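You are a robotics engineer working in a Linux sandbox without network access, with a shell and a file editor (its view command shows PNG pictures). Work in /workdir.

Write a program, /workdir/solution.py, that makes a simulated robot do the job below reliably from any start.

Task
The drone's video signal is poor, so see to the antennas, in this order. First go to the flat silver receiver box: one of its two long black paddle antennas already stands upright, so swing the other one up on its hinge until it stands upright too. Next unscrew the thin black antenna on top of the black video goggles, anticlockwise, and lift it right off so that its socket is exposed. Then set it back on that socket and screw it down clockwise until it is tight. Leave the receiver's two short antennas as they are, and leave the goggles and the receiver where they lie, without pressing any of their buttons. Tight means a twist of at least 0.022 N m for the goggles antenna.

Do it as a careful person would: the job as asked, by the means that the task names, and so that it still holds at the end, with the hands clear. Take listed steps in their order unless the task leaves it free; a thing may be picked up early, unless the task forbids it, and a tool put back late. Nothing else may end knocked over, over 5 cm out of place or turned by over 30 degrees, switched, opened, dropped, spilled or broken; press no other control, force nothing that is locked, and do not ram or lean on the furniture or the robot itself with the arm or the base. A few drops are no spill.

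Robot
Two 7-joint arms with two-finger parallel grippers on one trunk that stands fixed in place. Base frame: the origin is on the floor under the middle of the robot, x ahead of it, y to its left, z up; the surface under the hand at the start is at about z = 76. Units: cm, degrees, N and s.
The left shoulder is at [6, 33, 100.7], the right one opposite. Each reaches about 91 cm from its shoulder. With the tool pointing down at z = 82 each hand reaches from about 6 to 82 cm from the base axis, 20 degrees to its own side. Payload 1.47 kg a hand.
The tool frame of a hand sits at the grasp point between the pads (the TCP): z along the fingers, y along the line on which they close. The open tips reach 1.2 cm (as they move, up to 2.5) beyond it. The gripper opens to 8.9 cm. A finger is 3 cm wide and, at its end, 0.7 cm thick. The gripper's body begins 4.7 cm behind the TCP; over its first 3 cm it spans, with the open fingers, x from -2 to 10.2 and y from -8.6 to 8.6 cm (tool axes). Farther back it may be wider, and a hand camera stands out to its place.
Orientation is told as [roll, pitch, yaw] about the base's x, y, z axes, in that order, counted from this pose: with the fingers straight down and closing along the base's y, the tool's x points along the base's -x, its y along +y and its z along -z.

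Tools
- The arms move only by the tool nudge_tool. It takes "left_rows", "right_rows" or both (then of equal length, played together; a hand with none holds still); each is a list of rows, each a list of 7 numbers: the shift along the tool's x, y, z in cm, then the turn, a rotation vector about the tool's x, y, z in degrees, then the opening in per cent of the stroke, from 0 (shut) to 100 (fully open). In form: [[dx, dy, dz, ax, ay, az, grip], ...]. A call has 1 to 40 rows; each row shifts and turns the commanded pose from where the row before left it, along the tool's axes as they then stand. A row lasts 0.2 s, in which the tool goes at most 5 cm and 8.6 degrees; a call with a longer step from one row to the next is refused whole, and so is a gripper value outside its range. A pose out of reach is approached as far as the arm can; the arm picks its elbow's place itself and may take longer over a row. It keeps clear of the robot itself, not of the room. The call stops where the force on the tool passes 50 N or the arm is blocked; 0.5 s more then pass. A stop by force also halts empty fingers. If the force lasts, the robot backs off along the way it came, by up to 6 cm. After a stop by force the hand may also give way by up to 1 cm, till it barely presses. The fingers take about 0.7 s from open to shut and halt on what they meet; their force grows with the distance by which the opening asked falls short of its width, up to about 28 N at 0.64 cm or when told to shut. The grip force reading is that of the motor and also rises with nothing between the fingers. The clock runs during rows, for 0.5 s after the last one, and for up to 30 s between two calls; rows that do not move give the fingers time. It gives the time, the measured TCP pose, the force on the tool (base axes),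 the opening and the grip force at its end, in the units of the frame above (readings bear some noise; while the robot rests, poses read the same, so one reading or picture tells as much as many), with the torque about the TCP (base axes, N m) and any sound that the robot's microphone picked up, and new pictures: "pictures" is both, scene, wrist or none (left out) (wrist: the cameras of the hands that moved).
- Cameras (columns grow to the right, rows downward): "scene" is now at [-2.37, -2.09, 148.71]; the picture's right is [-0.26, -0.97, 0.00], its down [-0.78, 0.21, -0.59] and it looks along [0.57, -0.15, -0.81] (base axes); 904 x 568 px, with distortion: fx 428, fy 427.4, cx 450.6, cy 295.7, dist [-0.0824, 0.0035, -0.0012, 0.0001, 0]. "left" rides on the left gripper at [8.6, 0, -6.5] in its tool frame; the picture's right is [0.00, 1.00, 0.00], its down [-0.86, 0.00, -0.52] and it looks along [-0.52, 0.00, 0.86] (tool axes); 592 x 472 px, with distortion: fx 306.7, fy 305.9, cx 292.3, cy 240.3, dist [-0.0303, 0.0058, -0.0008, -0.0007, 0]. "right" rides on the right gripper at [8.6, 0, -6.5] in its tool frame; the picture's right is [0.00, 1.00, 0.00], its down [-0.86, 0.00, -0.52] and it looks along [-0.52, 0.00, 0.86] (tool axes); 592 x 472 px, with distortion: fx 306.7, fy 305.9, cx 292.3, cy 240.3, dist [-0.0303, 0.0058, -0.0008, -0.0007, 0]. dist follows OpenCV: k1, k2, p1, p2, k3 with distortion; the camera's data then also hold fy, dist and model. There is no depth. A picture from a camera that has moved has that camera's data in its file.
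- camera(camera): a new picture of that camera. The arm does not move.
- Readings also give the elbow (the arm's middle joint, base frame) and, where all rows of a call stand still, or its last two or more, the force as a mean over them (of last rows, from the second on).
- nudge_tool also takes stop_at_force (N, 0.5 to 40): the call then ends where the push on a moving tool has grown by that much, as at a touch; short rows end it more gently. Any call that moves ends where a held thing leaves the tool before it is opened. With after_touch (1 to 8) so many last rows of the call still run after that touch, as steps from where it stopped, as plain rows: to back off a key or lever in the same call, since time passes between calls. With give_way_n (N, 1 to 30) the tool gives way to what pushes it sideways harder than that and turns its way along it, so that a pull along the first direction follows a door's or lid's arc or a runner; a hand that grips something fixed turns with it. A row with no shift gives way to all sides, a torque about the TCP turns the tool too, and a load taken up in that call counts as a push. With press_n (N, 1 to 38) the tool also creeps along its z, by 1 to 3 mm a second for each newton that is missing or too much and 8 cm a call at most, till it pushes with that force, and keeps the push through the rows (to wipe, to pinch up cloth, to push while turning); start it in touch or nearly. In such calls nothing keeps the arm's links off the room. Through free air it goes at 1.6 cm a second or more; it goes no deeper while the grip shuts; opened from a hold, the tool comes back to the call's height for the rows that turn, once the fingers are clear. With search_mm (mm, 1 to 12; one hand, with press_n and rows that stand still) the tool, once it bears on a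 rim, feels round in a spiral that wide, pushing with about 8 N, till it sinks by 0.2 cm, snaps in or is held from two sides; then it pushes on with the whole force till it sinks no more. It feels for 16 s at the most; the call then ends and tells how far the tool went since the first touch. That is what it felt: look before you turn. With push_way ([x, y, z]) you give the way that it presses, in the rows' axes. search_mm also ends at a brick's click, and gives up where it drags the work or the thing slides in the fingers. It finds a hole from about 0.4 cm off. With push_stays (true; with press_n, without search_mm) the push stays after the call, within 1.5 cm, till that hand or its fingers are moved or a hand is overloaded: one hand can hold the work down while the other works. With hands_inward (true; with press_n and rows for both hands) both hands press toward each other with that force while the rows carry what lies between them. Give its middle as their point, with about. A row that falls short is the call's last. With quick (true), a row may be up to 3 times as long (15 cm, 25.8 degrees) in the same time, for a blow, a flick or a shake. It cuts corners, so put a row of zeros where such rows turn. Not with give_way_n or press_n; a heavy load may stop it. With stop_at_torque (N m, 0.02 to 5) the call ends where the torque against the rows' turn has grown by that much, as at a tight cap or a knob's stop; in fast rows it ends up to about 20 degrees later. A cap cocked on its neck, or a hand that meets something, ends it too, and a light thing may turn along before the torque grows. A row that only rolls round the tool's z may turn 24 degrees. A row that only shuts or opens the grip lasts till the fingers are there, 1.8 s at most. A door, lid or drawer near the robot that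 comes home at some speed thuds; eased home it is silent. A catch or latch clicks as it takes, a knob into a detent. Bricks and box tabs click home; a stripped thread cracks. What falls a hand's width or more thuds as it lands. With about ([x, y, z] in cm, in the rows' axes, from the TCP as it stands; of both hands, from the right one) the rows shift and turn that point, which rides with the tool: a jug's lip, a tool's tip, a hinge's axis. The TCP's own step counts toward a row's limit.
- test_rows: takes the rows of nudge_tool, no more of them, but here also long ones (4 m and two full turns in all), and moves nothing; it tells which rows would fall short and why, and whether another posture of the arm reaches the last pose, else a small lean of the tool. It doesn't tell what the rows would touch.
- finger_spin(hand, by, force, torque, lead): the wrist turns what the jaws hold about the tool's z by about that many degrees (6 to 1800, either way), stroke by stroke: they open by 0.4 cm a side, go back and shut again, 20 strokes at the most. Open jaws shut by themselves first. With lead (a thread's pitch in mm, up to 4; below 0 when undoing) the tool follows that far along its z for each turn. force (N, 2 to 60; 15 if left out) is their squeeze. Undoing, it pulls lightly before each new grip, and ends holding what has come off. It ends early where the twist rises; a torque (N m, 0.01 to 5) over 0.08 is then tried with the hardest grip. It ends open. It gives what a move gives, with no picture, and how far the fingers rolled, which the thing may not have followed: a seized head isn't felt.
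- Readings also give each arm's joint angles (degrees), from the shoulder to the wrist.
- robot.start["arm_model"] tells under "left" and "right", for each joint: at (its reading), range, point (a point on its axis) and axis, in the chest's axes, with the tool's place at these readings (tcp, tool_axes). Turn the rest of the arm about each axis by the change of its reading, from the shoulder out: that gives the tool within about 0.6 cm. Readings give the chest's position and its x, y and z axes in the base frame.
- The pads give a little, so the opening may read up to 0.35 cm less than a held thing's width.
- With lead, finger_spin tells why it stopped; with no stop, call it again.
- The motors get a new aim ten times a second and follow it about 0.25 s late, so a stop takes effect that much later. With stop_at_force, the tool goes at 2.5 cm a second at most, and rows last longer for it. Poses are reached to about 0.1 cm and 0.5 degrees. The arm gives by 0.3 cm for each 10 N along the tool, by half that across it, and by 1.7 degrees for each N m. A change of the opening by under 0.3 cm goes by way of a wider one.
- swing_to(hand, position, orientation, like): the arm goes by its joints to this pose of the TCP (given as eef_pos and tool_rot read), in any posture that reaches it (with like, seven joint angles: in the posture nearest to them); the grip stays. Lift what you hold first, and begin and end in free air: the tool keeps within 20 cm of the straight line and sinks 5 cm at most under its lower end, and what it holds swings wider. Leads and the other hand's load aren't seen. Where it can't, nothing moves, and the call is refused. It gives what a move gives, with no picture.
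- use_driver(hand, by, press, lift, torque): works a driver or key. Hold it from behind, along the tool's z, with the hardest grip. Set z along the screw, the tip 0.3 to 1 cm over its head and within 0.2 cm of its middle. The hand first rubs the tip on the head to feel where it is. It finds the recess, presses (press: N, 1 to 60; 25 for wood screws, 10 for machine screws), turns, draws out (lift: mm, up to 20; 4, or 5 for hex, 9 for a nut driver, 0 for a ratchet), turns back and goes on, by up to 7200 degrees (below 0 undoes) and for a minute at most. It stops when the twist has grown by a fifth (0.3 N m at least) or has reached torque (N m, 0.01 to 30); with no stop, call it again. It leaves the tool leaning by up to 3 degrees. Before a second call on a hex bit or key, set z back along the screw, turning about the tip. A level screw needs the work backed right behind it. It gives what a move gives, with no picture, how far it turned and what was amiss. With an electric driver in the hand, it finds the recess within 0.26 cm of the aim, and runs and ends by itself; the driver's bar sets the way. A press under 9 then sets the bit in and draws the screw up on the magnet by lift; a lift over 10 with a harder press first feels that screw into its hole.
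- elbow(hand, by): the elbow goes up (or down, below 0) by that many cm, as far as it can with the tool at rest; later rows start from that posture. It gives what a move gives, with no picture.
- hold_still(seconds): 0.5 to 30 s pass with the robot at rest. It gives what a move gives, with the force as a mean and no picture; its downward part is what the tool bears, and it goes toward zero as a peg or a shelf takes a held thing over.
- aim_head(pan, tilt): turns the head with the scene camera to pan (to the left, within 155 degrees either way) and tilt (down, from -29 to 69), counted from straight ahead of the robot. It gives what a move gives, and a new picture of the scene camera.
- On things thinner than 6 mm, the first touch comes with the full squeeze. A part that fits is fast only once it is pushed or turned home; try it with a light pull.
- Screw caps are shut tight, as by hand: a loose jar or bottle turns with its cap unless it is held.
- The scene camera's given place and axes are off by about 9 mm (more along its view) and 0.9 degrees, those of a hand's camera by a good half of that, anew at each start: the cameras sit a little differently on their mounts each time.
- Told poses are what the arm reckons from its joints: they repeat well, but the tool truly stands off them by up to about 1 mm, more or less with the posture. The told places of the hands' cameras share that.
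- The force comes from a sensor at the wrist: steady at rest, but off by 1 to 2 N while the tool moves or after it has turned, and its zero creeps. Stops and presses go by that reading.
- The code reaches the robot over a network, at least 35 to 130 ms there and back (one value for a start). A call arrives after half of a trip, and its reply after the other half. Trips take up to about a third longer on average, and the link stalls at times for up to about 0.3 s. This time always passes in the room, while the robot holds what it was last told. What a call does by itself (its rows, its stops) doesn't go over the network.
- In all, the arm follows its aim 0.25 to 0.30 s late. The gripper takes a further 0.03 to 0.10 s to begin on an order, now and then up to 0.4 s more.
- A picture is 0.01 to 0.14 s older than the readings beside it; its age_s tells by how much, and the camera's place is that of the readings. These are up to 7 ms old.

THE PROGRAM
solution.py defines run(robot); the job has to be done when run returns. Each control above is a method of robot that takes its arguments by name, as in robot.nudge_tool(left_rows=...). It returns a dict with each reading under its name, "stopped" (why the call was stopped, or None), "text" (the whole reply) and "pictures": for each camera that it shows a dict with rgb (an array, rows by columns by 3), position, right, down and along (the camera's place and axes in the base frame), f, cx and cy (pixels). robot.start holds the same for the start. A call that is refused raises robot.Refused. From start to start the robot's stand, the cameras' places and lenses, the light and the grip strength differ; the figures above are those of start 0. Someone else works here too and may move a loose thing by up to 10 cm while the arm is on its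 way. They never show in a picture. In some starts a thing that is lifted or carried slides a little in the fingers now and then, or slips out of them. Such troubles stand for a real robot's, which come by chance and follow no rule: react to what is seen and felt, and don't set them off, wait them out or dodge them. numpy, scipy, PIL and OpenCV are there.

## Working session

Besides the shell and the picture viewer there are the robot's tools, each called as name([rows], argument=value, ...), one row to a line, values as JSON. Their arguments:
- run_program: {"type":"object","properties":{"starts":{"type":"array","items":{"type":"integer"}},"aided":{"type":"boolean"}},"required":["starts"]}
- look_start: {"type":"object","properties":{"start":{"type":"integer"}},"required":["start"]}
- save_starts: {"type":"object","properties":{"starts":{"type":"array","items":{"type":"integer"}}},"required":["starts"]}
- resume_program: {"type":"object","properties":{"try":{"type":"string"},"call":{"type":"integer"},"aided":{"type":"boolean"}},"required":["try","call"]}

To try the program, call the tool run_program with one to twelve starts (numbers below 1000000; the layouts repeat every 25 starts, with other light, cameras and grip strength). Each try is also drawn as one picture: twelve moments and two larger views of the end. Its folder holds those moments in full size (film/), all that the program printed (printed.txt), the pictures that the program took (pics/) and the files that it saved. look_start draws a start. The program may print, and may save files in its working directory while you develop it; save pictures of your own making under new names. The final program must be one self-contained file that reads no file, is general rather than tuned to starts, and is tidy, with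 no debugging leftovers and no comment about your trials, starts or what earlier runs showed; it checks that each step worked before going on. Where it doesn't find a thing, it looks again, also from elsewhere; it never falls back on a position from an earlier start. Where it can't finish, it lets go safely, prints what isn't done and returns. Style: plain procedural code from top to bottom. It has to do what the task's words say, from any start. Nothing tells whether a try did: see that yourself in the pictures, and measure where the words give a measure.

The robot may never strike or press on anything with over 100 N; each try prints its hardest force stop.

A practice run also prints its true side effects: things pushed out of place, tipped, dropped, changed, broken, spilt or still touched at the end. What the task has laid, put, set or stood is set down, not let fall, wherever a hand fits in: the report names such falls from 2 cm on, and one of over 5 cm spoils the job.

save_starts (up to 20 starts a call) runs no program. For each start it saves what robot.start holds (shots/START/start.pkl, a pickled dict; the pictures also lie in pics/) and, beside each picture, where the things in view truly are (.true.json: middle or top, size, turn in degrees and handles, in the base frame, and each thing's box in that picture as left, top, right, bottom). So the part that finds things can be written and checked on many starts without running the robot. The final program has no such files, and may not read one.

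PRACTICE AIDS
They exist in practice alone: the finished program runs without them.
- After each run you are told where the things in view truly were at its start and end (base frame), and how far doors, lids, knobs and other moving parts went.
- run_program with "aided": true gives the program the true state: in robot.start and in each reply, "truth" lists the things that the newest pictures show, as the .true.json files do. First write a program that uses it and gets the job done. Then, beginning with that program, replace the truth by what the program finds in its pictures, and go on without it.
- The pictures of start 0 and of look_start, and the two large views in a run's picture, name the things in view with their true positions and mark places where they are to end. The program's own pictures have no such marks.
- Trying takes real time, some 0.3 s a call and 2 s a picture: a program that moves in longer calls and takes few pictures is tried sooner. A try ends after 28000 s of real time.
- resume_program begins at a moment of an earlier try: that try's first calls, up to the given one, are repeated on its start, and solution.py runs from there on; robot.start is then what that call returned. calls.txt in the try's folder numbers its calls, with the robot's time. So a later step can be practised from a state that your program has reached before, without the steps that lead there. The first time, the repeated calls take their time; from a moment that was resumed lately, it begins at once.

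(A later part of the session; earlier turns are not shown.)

```bash
cd /workdir && wc -l main.py && cat main.py
```

```text
559 main.py
"""Stands the receiver's lying paddle antenna up, then takes the goggles' antenna off and refits it.

Lengths are in cm and angles in degrees. A pose is (position, 3 x 3 tool axes) in the base frame.
A place is (x, y, yaw) of a thing on the table.
"""
import cv2
import numpy as np
from scipy import ndimage
from scipy.optimize import minimize
from scipy.spatial.transform import Rotation

UP = np.array([0.0, 0.0, 1.0])
TABLE = 76.0
TRAVEL_HEIGHT = TABLE + 32
OPEN, SHUT = 100, 0
CAMERA = np.array([8.6, 0.0, -6.5])
CAMERA_SIGHT = np.array([-0.5174, 0.0, 0.8557])
FINGERTIP = np.array([1.47, 5.14, 1.03])  # outer corner of an open finger, in the tool frame

# A thing is known by a flat pattern of bars (x, y, size in x, size in y) at a height over the table,
# darker (shade -1) or lighter (shade 1) than their surroundings; grain is the scale of its detail.
# The receiver's bars are its short antennas and its paddles' mounts, counted from between the hinges.
RECEIVER = dict(name='receiver', height=1.15, shade=-1, grain=1.6, bars=[
    (-3.2, 5.35, 3.8, 0.85), (-3.2, -5.35, 3.8, 0.85), (-1.2, 1.72, 3.0, 1.25), (-1.2, -1.72, 3.0, 1.25)])
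# The goggles' bars are the words beside their buttons, counted from the antenna's socket.
GOGGLES = dict(name='goggles', height=8.34, shade=1, grain=0.6, bars=[
    (-0.67, 1.35, 0.22, 1.15), (-0.58, -1.25, 0.22, 0.62), (-0.40, -2.07, 0.22, 0.94),
    (-0.35, -3.21, 0.22, 0.58), (-0.29, -4.36, 0.22, 0.94), (-0.31, -5.52, 0.22, 0.76),
    (-0.39, -7.48, 0.22, 0.94), (-0.39, -9.0, 0.22, 0.56)])
GOOD_MATCH = 0.6

# Outlines of the antennas as (distance from the hinge, least radius, greatest radius).
PADDLE = [(d, 0.4, 0.45) for d in (1, 1.5, 2)] + [(d, 0.5, 0.75) for d in np.arange(3.5, 11.5, 0.5)]
WHIP = [(d, 0.42, 0.46) for d in np.arange(0.6, 3.3, 0.2)] + [(d, 0.25, 0.3) for d in np.arange(4.1, 5.8, 0.2)]
HINGE_OFFSET = 1.72
PADDLE_LENGTH = 12.25
HOOK = np.array([0.2, -1.2, 1.6])  # where the paddle's end rides on the back of the shut fingers
WHIP_HINGE = 2.12  # over the goggles' top
WHIP_SLOPE = 75.5
GRIP_HEIGHT = 3.96  # over the goggles' top: the pads reach the barrel and the palm clears the tip
THREAD_PITCH = 0.07
TIGHT = 0.022


# ---------------------------------------------------------------- geometry

def require(condition, problem):
    if not condition:
        raise RuntimeError(problem)


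def unit(v):
    return v / np.linalg.norm(v, axis=-1, keepdims=True)


def turn(axis, angle):
    return Rotation.from_rotvec(unit(axis) * angle, degrees=True).as_matrix()


def heading(azimuth, elevation=0.0):
    a, e = np.broadcast_arrays(np.radians(azimuth), np.radians(elevation))
    return np.stack([np.cos(a) * np.cos(e), np.sin(a) * np.cos(e), np.sin(e)], -1)


def tool_axes(roll, pitch, yaw):
    return Rotation.from_euler('xyz', [roll, pitch, yaw], degrees=True).as_matrix() * [-1, 1, -1]


def yaw_of(axes):
    return np.degrees(np.arctan2(-axes[0, 1], axes[1, 1])) % 360 - 360


def origin(thing, place):
    return np.array([place[0], place[1], TABLE + thing['height']])


def viewing_pose(target, yaw, pitch, distance):
    axes = tool_axes(0, pitch, np.clip(yaw % 360, 25, 340))
    return target - axes @ (CAMERA + CAMERA_SIGHT * distance), axes


def climb(score, start, steps):
    """The nearest maximum of score and its value."""
    simplex = np.vstack([np.zeros(len(steps)), np.eye(len(steps))])
    best = minimize(lambda v: -score(start + v * steps), simplex[0], method='Nelder-Mead',
                    options=dict(initial_simplex=simplex, xatol=0.02, fatol=1e-4))
    return start + best.x * steps, -best.fun


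# ---------------------------------------------------------------- moving and feeling

def reading(hand, name):
    return np.array(hand['reply'][hand['name'] + '_' + name])


def measured_pose(hand):
    return reading(hand, 'eef_pos'), tool_axes(*reading(hand, 'tool_rot'))


def rows_through(hand, poses, step, angle):
    rows = []
    for (p, axes), (q, next_axes) in zip([hand['goal']] + poses, poses):
        twist = Rotation.from_matrix(axes.T @ next_axes).as_rotvec(degrees=True)
        n = int(np.ceil(max(1, np.linalg.norm(q - p) / step, np.linalg.norm(twist) / angle)))
        for k in range(n):
            now = axes @ Rotation.from_rotvec(twist * k / n, degrees=True).as_matrix()
            rows.append(np.r_[(q - p) @ now / n, twist / n, hand['grip']].tolist())
    return rows


def play(robot, hand, rows, **guards):
    hand['reply'] = robot.nudge_tool(**{hand['name'] + '_rows': rows}, **guards)
    return not hand['reply']['stopped'] and 'out of reach' not in hand['reply']['text']


def move(robot, hand, poses, step=4.0, angle=8.0, **guards):
    """Takes the tool through the poses; False if it was stopped or fell short."""
    rows = rows_through(hand, poses, step, angle)
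    arrived = all(play(robot, hand, rows[i:i + 40], **guards) for i in range(0, len(rows), 40))
    hand['goal'] = poses[-1] if arrived else measured_pose(hand)
    return arrived


def shift(robot, hand, by, **options):
    position, axes = hand['goal']
    return move(robot, hand, [(position + by, axes)], **options)


def travel(robot, hand, pose):
    """Moves through free air, turning the way round that the wrist allows."""
    position, axes = hand['goal']
    halfway = (position + pose[0]) / 2, turn(UP, (yaw_of(pose[1]) - yaw_of(axes)) / 2) @ axes
    move(robot, hand, [halfway, pose])


def rest(robot, hand, rows=3):
    """Lets the hand settle; returns the upward force and the anticlockwise twist on it."""
    play(robot, hand, [[0, 0, 0, 0, 0, 0, hand['grip']]] * rows)
    return reading(hand, 'ft_force')[2], reading(hand, 'moment')[2]


def set_grip(robot, hand, grip):
    hand['grip'] = grip
    rest(robot, hand, 5)


def park(robot, hand):
    """Raises the hand and draws it back to its own side."""
    position, axes = hand['goal']
    above = np.array([position[0] - 3, position[1], max(position[2], TRAVEL_HEIGHT)])
    home = np.array([38.0, 30.0 * hand['side'], TRAVEL_HEIGHT])
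    move(robot, hand, [(above, axes), (home, axes)])
    posture = [5, -25, 0, 125, 0, 80, 140 * hand['side']]  # leaves the wrist nearly a full clockwise turn
    hand['reply'] = robot.swing_to(hand=hand['name'], position=home.tolist(), orientation=[0, 0, -40], like=posture)
    hand['goal'] = home, tool_axes(0, 0, -40)


# ---------------------------------------------------------------- hand cameras

def look(robot, hand):
    rest(robot, hand, 1)
    view = dict(robot.camera(camera=hand['name'])['pictures'][hand['name']])
    grey = view['rgb'].mean(2).astype(np.float32)
    view.update(grey=grey, light=np.log(cv2.GaussianBlur(grey, (0, 0), 0.8) + 10),
                pose=measured_pose(hand), mount=hand['mount'])
    return view


def fingertip_corner(grey):
    """The pixel of the outer corner of the finger on the left, or None if its outline isn't clean."""
    left, upper = 50, 265
    patch = ndimage.gaussian_filter(grey[upper:385, left:250], 0.7)
    level = np.percentile(patch, [5, 75]).mean()
    blobs, count = ndimage.label(patch < level)
    finger = blobs == np.bincount(blobs[-1], minlength=count + 2)[1:].argmax() + 1
    top = (finger.sum(1) >= 8).argmax()
    if not 4 <= top <= 90 or not 14 < finger[top + 3].sum() < 38:
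        return None
    rows = top + np.arange(4, 24)
    first = finger[rows].argmax(1)
    if first.min() < 1 or first.max() > 160:
        return None
    side = first - (level - patch[rows, first]) / (patch[rows, first - 1] - patch[rows, first])
    line = np.polyfit(rows, side, 1)
    if np.std(side - np.polyval(line, rows)) > 0.3 or not -0.8 < line[0] < -0.2:
        return None
    columns = int(np.polyval(line, top)) + np.arange(4, 12)
    first = finger[:, columns].argmax(0)
    end = first - (level - patch[first, columns]) / (patch[first - 1, columns] - patch[first, columns])
    return (left + np.polyval(line, end.mean()), upper + end.mean()) if end.std() < 0.4 else None


def fingertip_rays(views):
    """The camera's rays to both fingertips; dark things behind them drop out over several views."""
    grey, lens = np.max([view['grey'] for view in views], 0), views[0]
    left, right = fingertip_corner(grey), fingertip_corner(grey[:, ::-1])
    if left is None or right is None:
        return None
    pixels = np.array([[left], [(grey.shape[1] - 1 - right[0], right[1])]], float)
    matrix = np.array([[lens['f'], 0, lens['cx']], [0, lens['fy'], lens['cy']], [0, 0, 1]])
    return np.c_[cv2.undistortPoints(pixels, matrix, np.array(lens['dist'], float))[:, 0], [1, 1]]


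def set_mount(mount, skew):
    """Places the tool in the camera's frame from the fingertips, which leave two angles (skew) open."""
    left, right = mount['rays']
    normal = np.cross(left, right)
    y = turn(normal, skew[0]) @ unit(np.cross(normal, UP))
    x = turn(y, skew[1]) @ unit(np.cross(y, [0, CAMERA_SIGHT[0], CAMERA_SIGHT[2]]))
    depths = np.linalg.lstsq(np.column_stack([-left, right]), 2 * FINGERTIP[1] * y, rcond=None)[0]
    mount['axes'] = np.column_stack([x, y, np.cross(x, y)])
    mount['eye'] = FINGERTIP - depths[1] * right @ mount['axes']


def calibrate_camera(robot, hand):
    position, views = hand['goal'][0], []
    for pitch, yaw in ((20, -25), (0, -40), (15, -70), (10, -110), (25, -160), (10, -240), (0, -290)):
        move(robot, hand, [(position, tool_axes(0, pitch, yaw))])
        views.append(look(robot, hand))
        hand['mount']['rays'] = fingertip_rays(views)
        if hand['mount']['rays'] is not None:
            set_mount(hand['mount'], (0, 0))
            park(robot, hand)
            return
    raise RuntimeError(f"the {hand['name']} camera does not show its fingertips")


def eye(view):
    position, axes = view['pose']
    return position + axes @ view['mount']['eye']


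def project(view, points):
    local = (points - eye(view)) @ (view['pose'][1] @ view['mount']['axes'].T)
    x, y = np.moveaxis(local[..., :2] / np.maximum(local[..., 2:], 0.1), -1, 0)
    k1, k2, p1, p2, k3 = view['dist']
    r2 = np.minimum(x * x + y * y, 2.0)
    gain = 1 + r2 * (k1 + r2 * (k2 + r2 * k3)) + 2 * (p1 * y + p2 * x)
    return np.stack([view['f'] * (x * gain + p2 * r2) + view['cx'],
                     view['fy'] * (y * gain + p1 * r2) + view['cy']], -1)


def sample(view, image, points, outside=0.0):
    pixels = project(view, points)
    return ndimage.map_coordinates(image, [pixels[..., 1], pixels[..., 0]], order=1, cval=outside)


# ---------------------------------------------------------------- finding things

def stencil(thing, x, y):
    """How much of a bar covers each point of the thing's own frame, and which points are near one."""
    gap = np.min([np.maximum(abs(x - bx) - dx / 2, abs(y - by) - dy / 2) for bx, by, dx, dy in thing['bars']], 0)
    return np.clip(0.5 - 4 * gap / thing['grain'], 0, 1), (gap < 0.45 * thing['grain']) & (x < 0)


def marks(view, thing, near):
    """The picture reduced to details as narrow and as dark or light as the thing's bars."""
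    size = 2 * int(thing['grain'] * view['f'] / np.linalg.norm(near - eye(view))) + 1
    disc = cv2.getStructuringElement(cv2.MORPH_ELLIPSE, (size, size))
    return cv2.morphologyEx(thing['shade'] * view['light'], cv2.MORPH_TOPHAT, disc)


def matcher(views, thing, near):
    """A function that gives, for a place, the correlation of the thing's pattern with the views."""
    x, y = np.mgrid[-11:11:thing['grain'] / 12, -11:11:thing['grain'] / 12]
    ink, used = stencil(thing, x, y)
    points, ink = np.stack([x, y, 0 * x], -1)[used], unit(ink[used] - ink[used].mean())
    images = [marks(view, thing, origin(thing, near)) for view in views]

    def match(place):
        world = points @ turn(UP, place[2]).T + origin(thing, place)
        seen = np.array([sample(view, image, world) for view, image in zip(views, images)])
        return np.mean(seen @ ink / np.sqrt(len(ink) * (seen.var(1) + 0.001)))
    return match


def track(view, thing, place):
    """The thing's place in a view, if it is still close to the given one; else None."""
    match, step = matcher([view], thing, place), thing['grain'] / 3
    nearby = [place + [i * step, j * step, k] for i in range(-3, 4) for j in range(-3, 4) for k in (-4, 0, 4)]
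    place, score = climb(match, max(nearby, key=match), np.array([step / 2, step / 2, 1]))
    return place if score > GOOD_MATCH else None


def search(view, thing, centre):
    """The thing's place within 22 cm of a point, at any yaw; else None."""
    cell = thing['grain'] / 5
    x, y = np.mgrid[-22:22:cell, -22:22:cell]
    ground = origin(thing, centre) + np.stack([x, y, 0 * x], -1)
    plan = sample(view, marks(view, thing, origin(thing, centre)), ground)
    n = int(10 / cell)
    x, y = np.mgrid[-n:n + 1, -n:n + 1] * cell
    candidates = []
    for yaw in range(-180, 180, 3):
        cos, sin, _ = heading(yaw)
        ink, used = stencil(thing, cos * x + sin * y, cos * y - sin * x)
        weight = used / used.sum()
        variance = cv2.filter2D(plan * plan, -1, weight) - cv2.filter2D(plan, -1, weight) ** 2
        score = cv2.filter2D(plan, -1, (ink - ink[used].mean()) * weight) / np.sqrt(variance + 0.003)
        candidates.append((score.max(), *ground.reshape(-1, 3)[score.argmax(), :2], yaw))
    return track(view, thing, np.array(max(candidates)[1:]))


def survey(robot, hand, thing):
    """Looks over the table from one spot after another until the thing shows."""
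    for x, y, yaw in ((58, 22, -40), (52, 32, -25), (55, 10, -25), (58, 25, -130), (55, 48, -40), (50, -8, -40)):
        centre = np.array([x, y * hand['side'], TABLE + thing['height']])
        travel(robot, hand, viewing_pose(centre, yaw, 0, (TRAVEL_HEIGHT - CAMERA[2] - centre[2]) / CAMERA_SIGHT[2]))
        place = search(look(robot, hand), thing, centre)
        if place is not None:
            return place
    raise RuntimeError(f"the {thing['name']} could not be found")


def reconcile(views, thing, place):
    """Trims the camera's mount so that views from several sides agree on the thing's place.

    Returns that place, or None if the thing was moved between them.
    """
    places = [track(view, thing, place) for view in views]
    if any(p is None for p in places) or np.ptp(places, axis=0)[:2].max() > thing['grain']:
        return None
    match, mount = matcher(views, thing, place), views[0]['mount']

    def agreement(guess):
        set_mount(mount, guess[3:])
        return match(guess[:3])
    best, _ = climb(agreement, np.r_[np.mean(places, 0), 0, 0], np.array([0.1, 0.1, 1, 0.7, 0.7]))
    set_mount(mount, best[3:])
    return best[:3]


def rod_contrast(views, root, way, outline):
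    """How much darker than its surroundings (up to 1) a rod looks that runs from root along way."""
    along, least, most = np.transpose(outline)
    points = root[..., None, :] + way[..., None, :] * along[:, None]
    edges = []
    for view in views:
        sight = points - eye(view)
        across = unit(np.cross(way[..., None, :], sight))
        margin = 1.5 * np.linalg.norm(sight, axis=-1) / view['f']
        for side in (across, -across):
            inner = sample(view, view['light'], points + side * (least - margin)[..., None], np.nan)
            outer = sample(view, view['light'], points + side * (most + margin)[..., None], np.nan)
            edges.append(np.nan_to_num(np.tanh(outer - inner)).mean(-1))
    return np.mean(edges, 0)


# ---------------------------------------------------------------- the receiver's paddle

def measure_paddle(views, hinge):
    azimuth, elevation = np.mgrid[-180:180:2.0, 0:91:2.0].reshape(2, -1)
    best = rod_contrast(views, hinge, heading(azimuth, elevation), PADDLE).argmax()
    angles, contrast = climb(lambda a: rod_contrast(views, hinge, heading(*a), PADDLE),
                             np.array([azimuth[best], elevation[best]]), np.array([3, 1]))
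    return dict(hinge=hinge, azimuth=angles[0], elevation=angles[1], way=heading(*angles), contrast=contrast)


def inspect_receiver(robot, hand, place=None):
    """The receiver's place and its two paddles."""
    for _ in range(4):
        if place is None:
            place = survey(robot, hand, RECEIVER)
        views = []
        for bearing, pitch, distance in ((60, 0, 33), (-75, 0, 33), (-50, -25, 30)):
            travel(robot, hand, viewing_pose(origin(RECEIVER, place) + 3 * UP, place[2] + bearing, pitch, distance))
            views.append(look(robot, hand))
        place = reconcile(views[:2], RECEIVER, place)
        if place is not None:
            across = HINGE_OFFSET * heading(place[2] + 90)
            paddles = [measure_paddle(views, origin(RECEIVER, place) + side) for side in (across, -across)]
            if min(paddle['contrast'] for paddle in paddles) > 0.35:
                return place, paddles
    raise RuntimeError("the receiver's paddles could not be made out")


def hook_pose(hinge, azimuth, elevation, lean):
    """The back of the shut fingers under the paddle's end, with the hand leaning along the hinge."""
    outward, axis = heading(azimuth), heading(azimuth - 90)
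    fingers = heading(azimuth - 90, lean - 90)
    slope = np.interp(elevation, [12, 22, 38, 90], [50, 42, 44, 90])
    axes = turn(axis, slope - 90) @ np.column_stack([np.cross(outward, fingers), outward, fingers])
    return hinge + PADDLE_LENGTH * heading(azimuth, elevation) - axes @ HOOK, axes


def swing_up(robot, hand, paddle, azimuth, end):
    """Lifts the paddle by its end along its arc, unless it is no longer where it was seen."""
    hinge, outward = paddle['hinge'], heading(azimuth)
    elevation = np.degrees(np.arctan2(paddle['way'][2], paddle['way'] @ outward))
    first = max(elevation - 4, 11.5)  # any lower, and the fingertips would touch what lies under the paddle
    for lean in (30, 40, 50):
        arc = [hook_pose(hinge, azimuth, e, lean) for e in np.linspace(first, end, 28)]
        position, axes = arc[0]
        way_in = [(position + 3 * outward + 6 * UP, axes), (position + 2 * outward, axes), arc[0]]
        back = 12 * heading(azimuth + 90) + 5 * UP
        approach = [(way_in[0][0] + back, axes), way_in[0]]
        rows = rows_through(hand, approach + arc[::3], 100, 90)
        if 'fall short' not in robot.test_rows(**{hand['name'] + '_rows': rows})['text']:
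            break
    else:
        raise RuntimeError('the paddle is out of reach')
    set_grip(robot, hand, SHUT)
    move(robot, hand, approach)
    offsets = np.arange(-3, 3, 0.1)
    contrast = rod_contrast([look(robot, hand)], hinge + offsets[:, None] * axes[:, 1], paddle['way'], PADDLE)
    in_place = contrast.max() > 0.25 and abs(offsets[contrast.argmax()]) < 0.6
    if in_place and move(robot, hand, way_in[1:], step=0.5, stop_at_force=4):
        move(robot, hand, arc[1:], stop_at_force=6)
        shift(robot, hand, 2 * outward, step=1)
    shift(robot, hand, back)
    set_grip(robot, hand, OPEN)


def raise_paddle(robot, hand):
    place, paddles = inspect_receiver(robot, hand)
    lying = int(paddles[1]['way'][2] < paddles[0]['way'][2])
    bearing = paddles[lying]['azimuth'] - place[2]
    for end in (91, 92, 93, 94):
        swing_up(robot, hand, paddles[lying], place[2] + bearing, end)
        place, paddles = inspect_receiver(robot, hand, place)
        if min(paddle['elevation'] for paddle in paddles) > 86.5:
            return
    raise RuntimeError('the paddle does not stand upright')


# ---------------------------------------------------------------- the goggles' antenna

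def grip_pose(screw, rise=0.0):
    height = GRIP_HEIGHT + THREAD_PITCH * screw['undone'] / 360 + rise
    return origin(GOGGLES, screw['place']) + height * UP, tool_axes(0, 0, screw['yaw'])


def roll_to(robot, hand, screw, yaw, angle, torque):
    """Turns the hand about the antenna, following the thread if it holds it; False if the twist stopped it."""
    position, holding, by = hand['goal'][0], hand['grip'] == SHUT, yaw - screw['yaw']
    parts = np.linspace(0, by, int(abs(by) // 90) + 2)[1:]
    poses = [(position + holding * THREAD_PITCH * a / 360 * UP, tool_axes(0, 0, screw['yaw'] + a)) for a in parts]
    arrived = move(robot, hand, poses, angle=angle, stop_at_torque=torque)
    reached = yaw if arrived else yaw_of(hand['goal'][1])
    screw['undone'] += holding * (reached - screw['yaw'])
    screw['yaw'] = reached
    return arrived


def straddle_antenna(robot, hand):
    """Brings the open fingers down round the antenna and measures its axis and the way that it bends."""
    for _ in range(4):
        place = survey(robot, hand, GOGGLES)
        # Strokes end where the camera looks across the row of words, not along it.
        end = max(range(-30, -130, -10), key=lambda yaw: min(abs((place[2] - yaw) % 180 - 90), 40))
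        screw = dict(place=place, yaw=end, end=end, undone=0.0)
        move(robot, hand, [grip_pose(screw, 15), grip_pose(screw, 7)])
        views = [look(robot, hand)]
        screw['place'] = track(views[0], GOGGLES, place)
        if screw['place'] is not None and move(robot, hand, [grip_pose(screw)], step=0.5, stop_at_force=4):
            for yaw in (end, end - 240, end - 180):
                require(roll_to(robot, hand, screw, yaw, 16, 0.4), 'the hand has no room to turn')
                views.append(look(robot, hand))
            screw['place'] = reconcile(views[1:], GOGGLES, screw['place'])
            if screw['place'] is not None:
                root, azimuths = origin(GOGGLES, screw['place']) + WHIP_HINGE * UP, np.arange(360)
                contrast = rod_contrast(views, root, heading(azimuths, WHIP_SLOPE), WHIP)
                if contrast.max() > 0.25:
                    return screw, azimuths[contrast.argmax()]
        shift(robot, hand, 8 * UP)
        park(robot, hand)
    raise RuntimeError("the goggles' antenna could not be made out")


def regrip(robot, hand, screw, yaw):
    """Lets go, turns the hand to yaw, centres it on the socket as now seen and grips."""
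    set_grip(robot, hand, OPEN)
    require(roll_to(robot, hand, screw, yaw, 16, 0.4), 'the hand has no room to turn')
    place = track(look(robot, hand), GOGGLES, screw['place'])
    if place is not None:
        screw['place'] = place
    move(robot, hand, [grip_pose(screw)])
    set_grip(robot, hand, SHUT)
    require(0.6 < reading(hand, 'width') < 1.5, 'the antenna is not between the fingers')


def comes_off(robot, hand, screw):
    """Tries the antenna with a light pull; it is off if nothing resists and the socket comes to light."""
    before, _ = rest(robot, hand)
    for rise in (0.3, 0.6, 1.2):
        move(robot, hand, [grip_pose(screw, rise)])
        if before - rest(robot, hand)[0] > 1.5:
            break
    else:
        if socket_shows(look(robot, hand), screw['place']):
            return True
    move(robot, hand, [grip_pose(screw)], step=0.15, stop_at_force=6)
    return False


def socket_shows(view, place):
    x, y = np.mgrid[-0.5:0.5:0.04, -0.5:0.5:0.04]
    red, _, blue = np.moveaxis(view['rgb'].astype(float), -1, 0)
    gold = sample(view, red - blue, origin(GOGGLES, place) + np.stack([x, y, 0 * x + 0.3], -1)) > 25
    return gold.mean() > 0.1


def take_antenna_off(robot, hand, helper):
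    screw, bend = straddle_antenna(robot, hand)
    travel(robot, helper, viewing_pose(origin(GOGGLES, screw['place']) + 3 * UP, -80, -35, 32))
    start = screw['end'] - (screw['end'] - bend) % 180  # the pads must close across the bend
    for _ in range(12):
        regrip(robot, hand, screw, start)
        require(roll_to(robot, hand, screw, screw['end'], 8, 0.4), 'the antenna does not turn')
        if comes_off(robot, hand, screw):
            break
        start = screw['end'] - 180
    else:
        raise RuntimeError('the antenna does not come off')
    move(robot, hand, [grip_pose(screw, 5)], step=0.5)
    require(socket_shows(look(robot, hand), screw['place']), 'the socket does not show')
    look(robot, helper)
    return screw


def screw_antenna_on(robot, hand, helper, screw):
    shift(robot, hand, -4 * UP, step=0.5)
    look(robot, hand)
    look(robot, helper)
    shift(robot, hand, -1.1 * UP, step=0.2, stop_at_force=5)
    look(robot, hand)
    seated, stops = screw['undone'], 0
    for _ in range(80):
        if screw['yaw'] <= screw['end'] - 180:
            regrip(robot, hand, screw, screw['yaw'] + 180)
        pace = 5 if seated - screw['undone'] < 440 else 1.5
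        if not roll_to(robot, hand, screw, max(screw['yaw'] - 20, screw['end'] - 180), pace, 2 * TIGHT):
            roll_to(robot, hand, screw, screw['yaw'] - 1.5, 0.5, 0.3)
            held = np.mean([rest(robot, hand)[1] for _ in range(3)])
            set_grip(robot, hand, OPEN)
            free = np.mean([rest(robot, hand)[1] for _ in range(3)])
            stops += 1
            require(stops < 5, 'no twist')
            look(robot, hand)
            if held - free > 1.3 * TIGHT:
                print(f'The antenna is tight at {held - free:.3f} N m.', seated - screw['undone'])
                shift(robot, hand, 10 * UP)
                return
            set_grip(robot, hand, SHUT)
    raise RuntimeError('the antenna does not get tight')


def run(robot):
    left, right = (dict(name=name, side=side, reply=robot.start, grip=OPEN, mount={})
                   for name, side in (('left', 1), ('right', -1)))
    for hand in (right, left):
        hand['goal'] = measured_pose(hand)
        park(robot, hand)
        calibrate_camera(robot, hand)
    raise_paddle(robot, left)
    park(robot, left)
    screw = take_antenna_off(robot, right, left)
    screw_antenna_on(robot, right, left, screw)
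    park(robot, right)
```

```bash
cd /workdir && cat dev.py lg.sh ed.py; ls runs | tail -20
```

```text
# ---- practice logging
import pickle, time, traceback
np.set_printoptions(precision=2, suppress=True, linewidth=160)
_L = []; _print = print
def print(*a):
    s = ' '.join(map(str, a)); _L.append(s + '\n')
    if s[:1] not in ' >': _print(s)
_SH = []; _T = {}
class _Spy:
    def __init__(s, r): s.r = r; s.start = r.start; s.Refused = r.Refused; s.n = 0; s.last = r.start
    def __getattr__(s, name):
        def call(**kw):
            r = getattr(s.r, name)(**kw); s.n += 1
            if name == 'camera':
                c = kw['camera']
                _SH.append(dict(n=s.n, cam=c, pic=r['pictures'][c], truth=r.get('truth'), r={k: v for k, v in s.last.items() if k not in ('pictures', 'truth', 'arm_model')}))
                print(f'  #{s.n} pic[{len(_SH)-1}] {c}')
                for t in r.get('truth') or []:
                    d = {k: t[k] for k in ('centre', 'yaw', 'tilt', 'foot_top_z', 'now') if k in t}
                    if _T.get(t['name'], None if t['name'] in ('goggles antenna', 'video receiver') else d) != d and 'strap' not in t['name']: print('      TRUTH', t['name'], *d.values())
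                    _T[t['name']] = d
            elif name == 'test_rows': print('  test', r['text'][:150])
            else:
                s.last = r
                h = kw.get('hand') or ('left' if 'left_rows' in kw else 'right')
                extra = [l for l in r['text'].split('\n') if l and not l.startswith(('left', 'right', 'chest', 'clock', 'head'))]
                print(f'  #{s.n}', h[0], len(kw.get(h + '_rows', [])), *(r[h + '_' + k] for k in ('eef_pos', 'tool_rot', 'ft_force')), r[h + '_moment'][2], 'w', r[h + '_width'], r['stopped'] or '', extra or '')
            return r
        return call
def _trace(name):
    f = globals()[name]
    def g(*a, **k):
        out = f(*a, **k)
        print('>', name, out if name != 'reconcile' else (out, a[0][0]['mount']['eye']))
        return out
    globals()[name] = g
for _n in ('climb', 'reconcile', 'holds_on', 'socket_shows', 'straddle_antenna', 'survey'):
    if _n in globals(): _trace(_n)
_look = look
def look(robot, hand):
    v = _look(robot, hand); _SH[-1]['mount'] = hand['mount']; return v
_run = run
def run(robot):
    try: _run(_Spy(robot))
    except Exception: print(traceback.format_exc())
    pickle.dump(_SH, open('shots.pkl', 'wb'))
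    open('log.txt', 'w').write(''.join(_L))
#!/bin/bash
# lg.sh RUN FROM TO
sed -n "/^  #$2 /,/^  #$3 /p" runs/$1/log.txt | grep -v ' [lr] 1 .*w 8.8\|pic\[\|button\|stub\|switch\|second rec\|^ *\.$' | sed 's/np.float64//; s/array//; s/TRUTH //; s/, / /g; s/  */ /g' | cut -c1-${4:-130}
def ed(*pairs, f='main.py'):
    s=open(f).read()
    for a,b in zip(pairs[::2],pairs[1::2]):
        assert s.count(a)==1,(s.count(a),a)
        s=s.replace(a,b)
    open(f,'w').write(s)
def fn(name,new,f='main.py'):
    import re
    s=open(f).read()
    m=re.search(r'^def %s\(.*?(?=\n\n\n|\Z)'%name,s,re.S|re.M); assert m,name
    s=s[:m.start()]+new.strip('\n')+s[m.end():]
    s=re.sub(r'\n{4,}','\n\n\n',s).rstrip('\n')+'\n'
    open(f,'w').write(s)
008_start2
008_start3
008_start4
008_start5
008_start6
009_start1
010_start1
010_start2
011_start3
011_start4
011_start5
011_start6
012_start10
012_start11
012_start12
012_start13
012_start3
012_start7
012_start8
012_start9
```

```bash
cd /workdir && ./lg.sh 012_start13 112 185 150
```

```text
 #112 r 3 [53.29 -21.19 88.86] [0.0 0.0 -30.1] [0.0 -0.3 0.0] 0.04 w 1.09 
 #113 r 1 [53.25 -21.18 89.45] [0.0 0.0 -30.1] [-0.2 -0.2 -0.4] 0.05 w 1.09 
 #114 r 3 [53.25 -21.18 89.45] [0.0 0.0 -30.1] [-0.4 -0.3 -0.4] 0.04 w 1.09 
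 #115 r 1 [53.25 -21.18 89.45] [0.0 0.0 -30.1] [-0.3 -0.4 -0.5] 0.04 w 1.09 
 video goggles [48.2 -27.0 80.3] -75.0 0 [75.8 84.8]
 goggles antenna [53.6 -21.5 89.8] -132.0 0 [85.8 93.7]
> socket_shows True
 #117 r 8 [53.22 -21.2 93.22] [0.0 0.0 -30.1] [0.0 -0.4 -0.4] 0.05 w 1.09 
 #118 r 1 [53.23 -21.19 93.2] [0.0 0.0 -30.1] [-0.1 -0.5 -0.3] 0.05 w 1.09 
 goggles antenna [53.6 -21.5 93.5] -132.0 0 [89.6 97.5]
> socket_shows True
 #122 r 8 [53.21 -21.22 89.17] [0.0 0.0 -30.1] [-0.2 -0.4 -0.3] 0.04 w 1.09 
 #123 r 1 [53.23 -21.24 89.21] [0.0 0.0 -30.1] [-0.3 -0.2 -0.4] 0.04 w 1.09 
 goggles antenna [53.6 -21.5 89.5] -132.0 0 [85.6 93.5]
 #127 r 6 [53.27 -21.19 88.39] [-0.1 -0.1 -30.1] [-0.1 -0.1 0.9] 0.0 w 1.09 stopped in row 6 (right hand): the force on the tool changed by as much as
 #128 r 1 [53.27 -21.19 88.39] [-0.1 -0.1 -30.1] [0.4 0.3 0.0] 0.0 w 1.09 
 goggles antenna [53.6 -21.5 88.6] -135.0 0 [84.6 92.5]
 #130 r 4 [53.26 -21.23 88.39] [0.0 0.1 -49.7] [-0.2 -0.2 0.1] 0.0 w 1.09 
 #131 r 4 [53.21 -21.25 88.4] [-0.1 0.1 -69.7] [0.0 0.0 -0.3] -0.02 w 1.09 
 #132 r 4 [53.24 -21.24 88.4] [-0.1 0.1 -89.7] [-0.7 0.1 -0.2] 0.0 w 1.09 
 #133 r 5 [53.25 -21.21 88.38] [-0.1 0.0 -109.9] [-1.3 0.4 -0.6] 0.0 w 1.09 
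 #134 r 5 [53.21 -21.19 88.38] [-0.1 0.1 -129.6] [0.0 0.1 -0.2] -0.01 w 1.09 
 #135 r 5 [53.21 -21.16 88.37] [-0.1 0.1 -149.8] [-0.3 0.3 -0.2] 0.0 w 1.09 
 #136 r 5 [53.26 -21.19 88.36] [-0.1 0.2 -169.8] [-0.2 0.8 -0.1] -0.01 w 1.09 
 #137 r 5 [53.3 -21.18 88.37] [-0.1 -0.2 170.2] [-0.2 0.4 0.8] -0.01 w 1.09 
 #138 r 5 [53.27 -21.18 88.39] [-0.3 0.0 150.2] [1.5 0.9 0.2] 0.01 w 1.09 
 #139 r 5 [53.25 -21.21 88.36] [-0.3 0.0 150.2] [0.1 0.0 0.2] 0.0 w 8.87 
 #140 r 12 [53.28 -21.16 88.36] [0.0 0.0 -29.7] [-0.7 -0.3 0.1] 0.05 w 8.87 
 video goggles [48.2 -27.0 80.3] -76.0 0 [75.8 84.8]
 goggles antenna [52.9 -20.9 88.5] 46.0 0 [84.6 92.5]
> climb (([ 53.38 -21.25 14.23]) (0.868807741051121))
 #144 r 5 [53.41 -21.27 88.45] [0.0 0.0 -29.9] [0.8 0.6 0.4] 0.05 w 1.09 
 #145 r 5 [53.38 -21.25 88.44] [0.0 0.0 -50.0] [0.9 0.4 0.2] -0.01 w 1.09 
 #146 r 4 [53.37 -21.26 88.43] [0.0 0.1 -69.9] [0.3 0.0 -0.3] -0.01 w 1.09 
 #147 r 4 [53.36 -21.26 88.43] [-0.1 0.1 -89.9] [0.1 -0.1 -0.1] -0.01 w 1.09 
 #148 r 5 [53.35 -21.26 88.42] [-0.1 0.1 -109.9] [0.3 0.3 -0.1] -0.01 w 1.09 
 #149 r 5 [53.34 -21.25 88.42] [-0.1 0.1 -130.0] [-0.3 -0.1 0.1] 0.01 w 1.09 
 #150 r 5 [53.34 -21.25 88.42] [-0.1 0.1 -149.9] [-0.3 -0.1 0.2] 0.0 w 1.09 
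 #151 r 5 [53.33 -21.24 88.41] [-0.1 0.1 -169.7] [0.1 0.2 -0.1] -0.01 w 1.09 
 #152 r 5 [53.37 -21.28 88.41] [-0.2 0.1 170.2] [0.0 0.7 0.4] 0.01 w 1.09 
 #153 r 5 [53.37 -21.26 88.41] [-0.1 0.2 150.1] [0.3 0.1 -0.2] 0.0 w 1.09 
 #154 r 5 [53.37 -21.27 88.4] [-0.1 0.1 150.1] [0.0 0.1 -0.3] 0.0 w 8.87 
 #155 r 12 [53.37 -21.28 88.42] [0.0 0.0 -29.7] [-0.6 -0.3 0.2] 0.04 w 8.87 
 goggles antenna [53.9 -21.6 88.5] -134.0 0 [84.6 92.4]
> climb (([ 53.38 -21.3 14.12]) (0.8622204869284683))
 #159 r 5 [53.4 -21.34 88.4] [0.1 0.0 -30.0] [0.7 0.6 0.3] 0.04 w 1.09 
 #160 r 5 [53.41 -21.34 88.38] [0.0 0.0 -49.9] [0.0 0.1 0.0] -0.01 w 1.09 
 #161 r 4 [53.4 -21.34 88.38] [-0.1 0.0 -70.0] [0.2 -0.1 0.4] -0.01 w 1.09 
 #162 r 4 [53.4 -21.35 88.38] [-0.1 0.1 -89.7] [0.0 -0.3 -0.1] -0.01 w 1.09 
 #163 r 5 [53.39 -21.35 88.37] [-0.1 0.1 -109.7] [-0.1 0.1 0.1] 0.0 w 1.09 
 #164 r 14 [53.38 -21.35 88.37] [-0.1 0.1 -129.6] [-0.1 0.0 0.2] -0.02 w 1.09 
 #165 r 14 [53.38 -21.34 88.36] [0.0 0.1 -149.6] [-0.1 0.2 0.2] 0.01 w 1.09 
 #166 r 14 [53.37 -21.33 88.36] [0.0 0.1 -169.8] [-0.2 -0.2 -0.1] 0.0 w 1.09 
 #167 r 14 [53.37 -21.32 88.36] [-0.1 0.2 170.3] [-0.2 0.1 0.0] -0.01 w 1.09 
 #168 r 14 [53.37 -21.32 88.35] [-0.1 0.1 156.1] [0.2 0.3 0.0] -0.02 w 1.09 stopped in row 11 (right hand): the torque grew by the amount asked; the c
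 #169 r 4 [53.37 -21.31 88.35] [-0.1 0.2 154.8] [0.2 0.2 0.0] 0.03 w 1.09 
 #170 r 3 [53.37 -21.31 88.35] [-0.1 0.2 154.8] [-0.3 -0.1 0.0] 0.03 w 1.09 
 #171 r 3 [53.38 -21.32 88.35] [-0.1 0.2 154.8] [-0.1 0.0 0.4] 0.02 w 1.09 
 #172 r 3 [53.38 -21.32 88.35] [-0.1 0.2 154.8] [-0.3 -0.1 0.3] 0.02 w 1.09 
 #173 r 5 [53.38 -21.32 88.35] [-0.1 0.2 154.8] [0.0 -0.2 0.1] 0.0 w 8.87 
 #174 r 3 [53.38 -21.32 88.35] [-0.1 0.2 154.8] [0.1 0.0 0.0] -0.01 w 8.87 
 #175 r 3 [53.38 -21.32 88.35] [-0.1 0.2 154.8] [0.0 -0.1 0.2] 0.0 w 8.87 
 #176 r 3 [53.38 -21.32 88.35] [-0.1 0.2 154.8] [0.2 0.0 0.2] -0.01 w 8.87 
 video goggles [48.2 -27.1 80.3] -76.0 0 [75.8 84.8]
 goggles antenna [52.9 -21.0 88.5] 51.0 0 [84.5 92.4]
The antenna is tight at 0.030 N m. 535.3998254669862
 #179 r 3 [53.3 -21.36 98.34] [-0.1 0.2 154.8] [0.1 -0.3 -0.2] 0.0 w 8.87 
 #180 r 7 [37.97 -30.01 108.03] [-0.1 0.2 154.7] [-0.3 -0.4 0.3] -0.01 w 8.87 
 #181 r 0 [37.99 -30.03 108.03] [0.0 0.2 -39.9] [-0.7 -0.1 0.2] 0.04 w 8.87 
```

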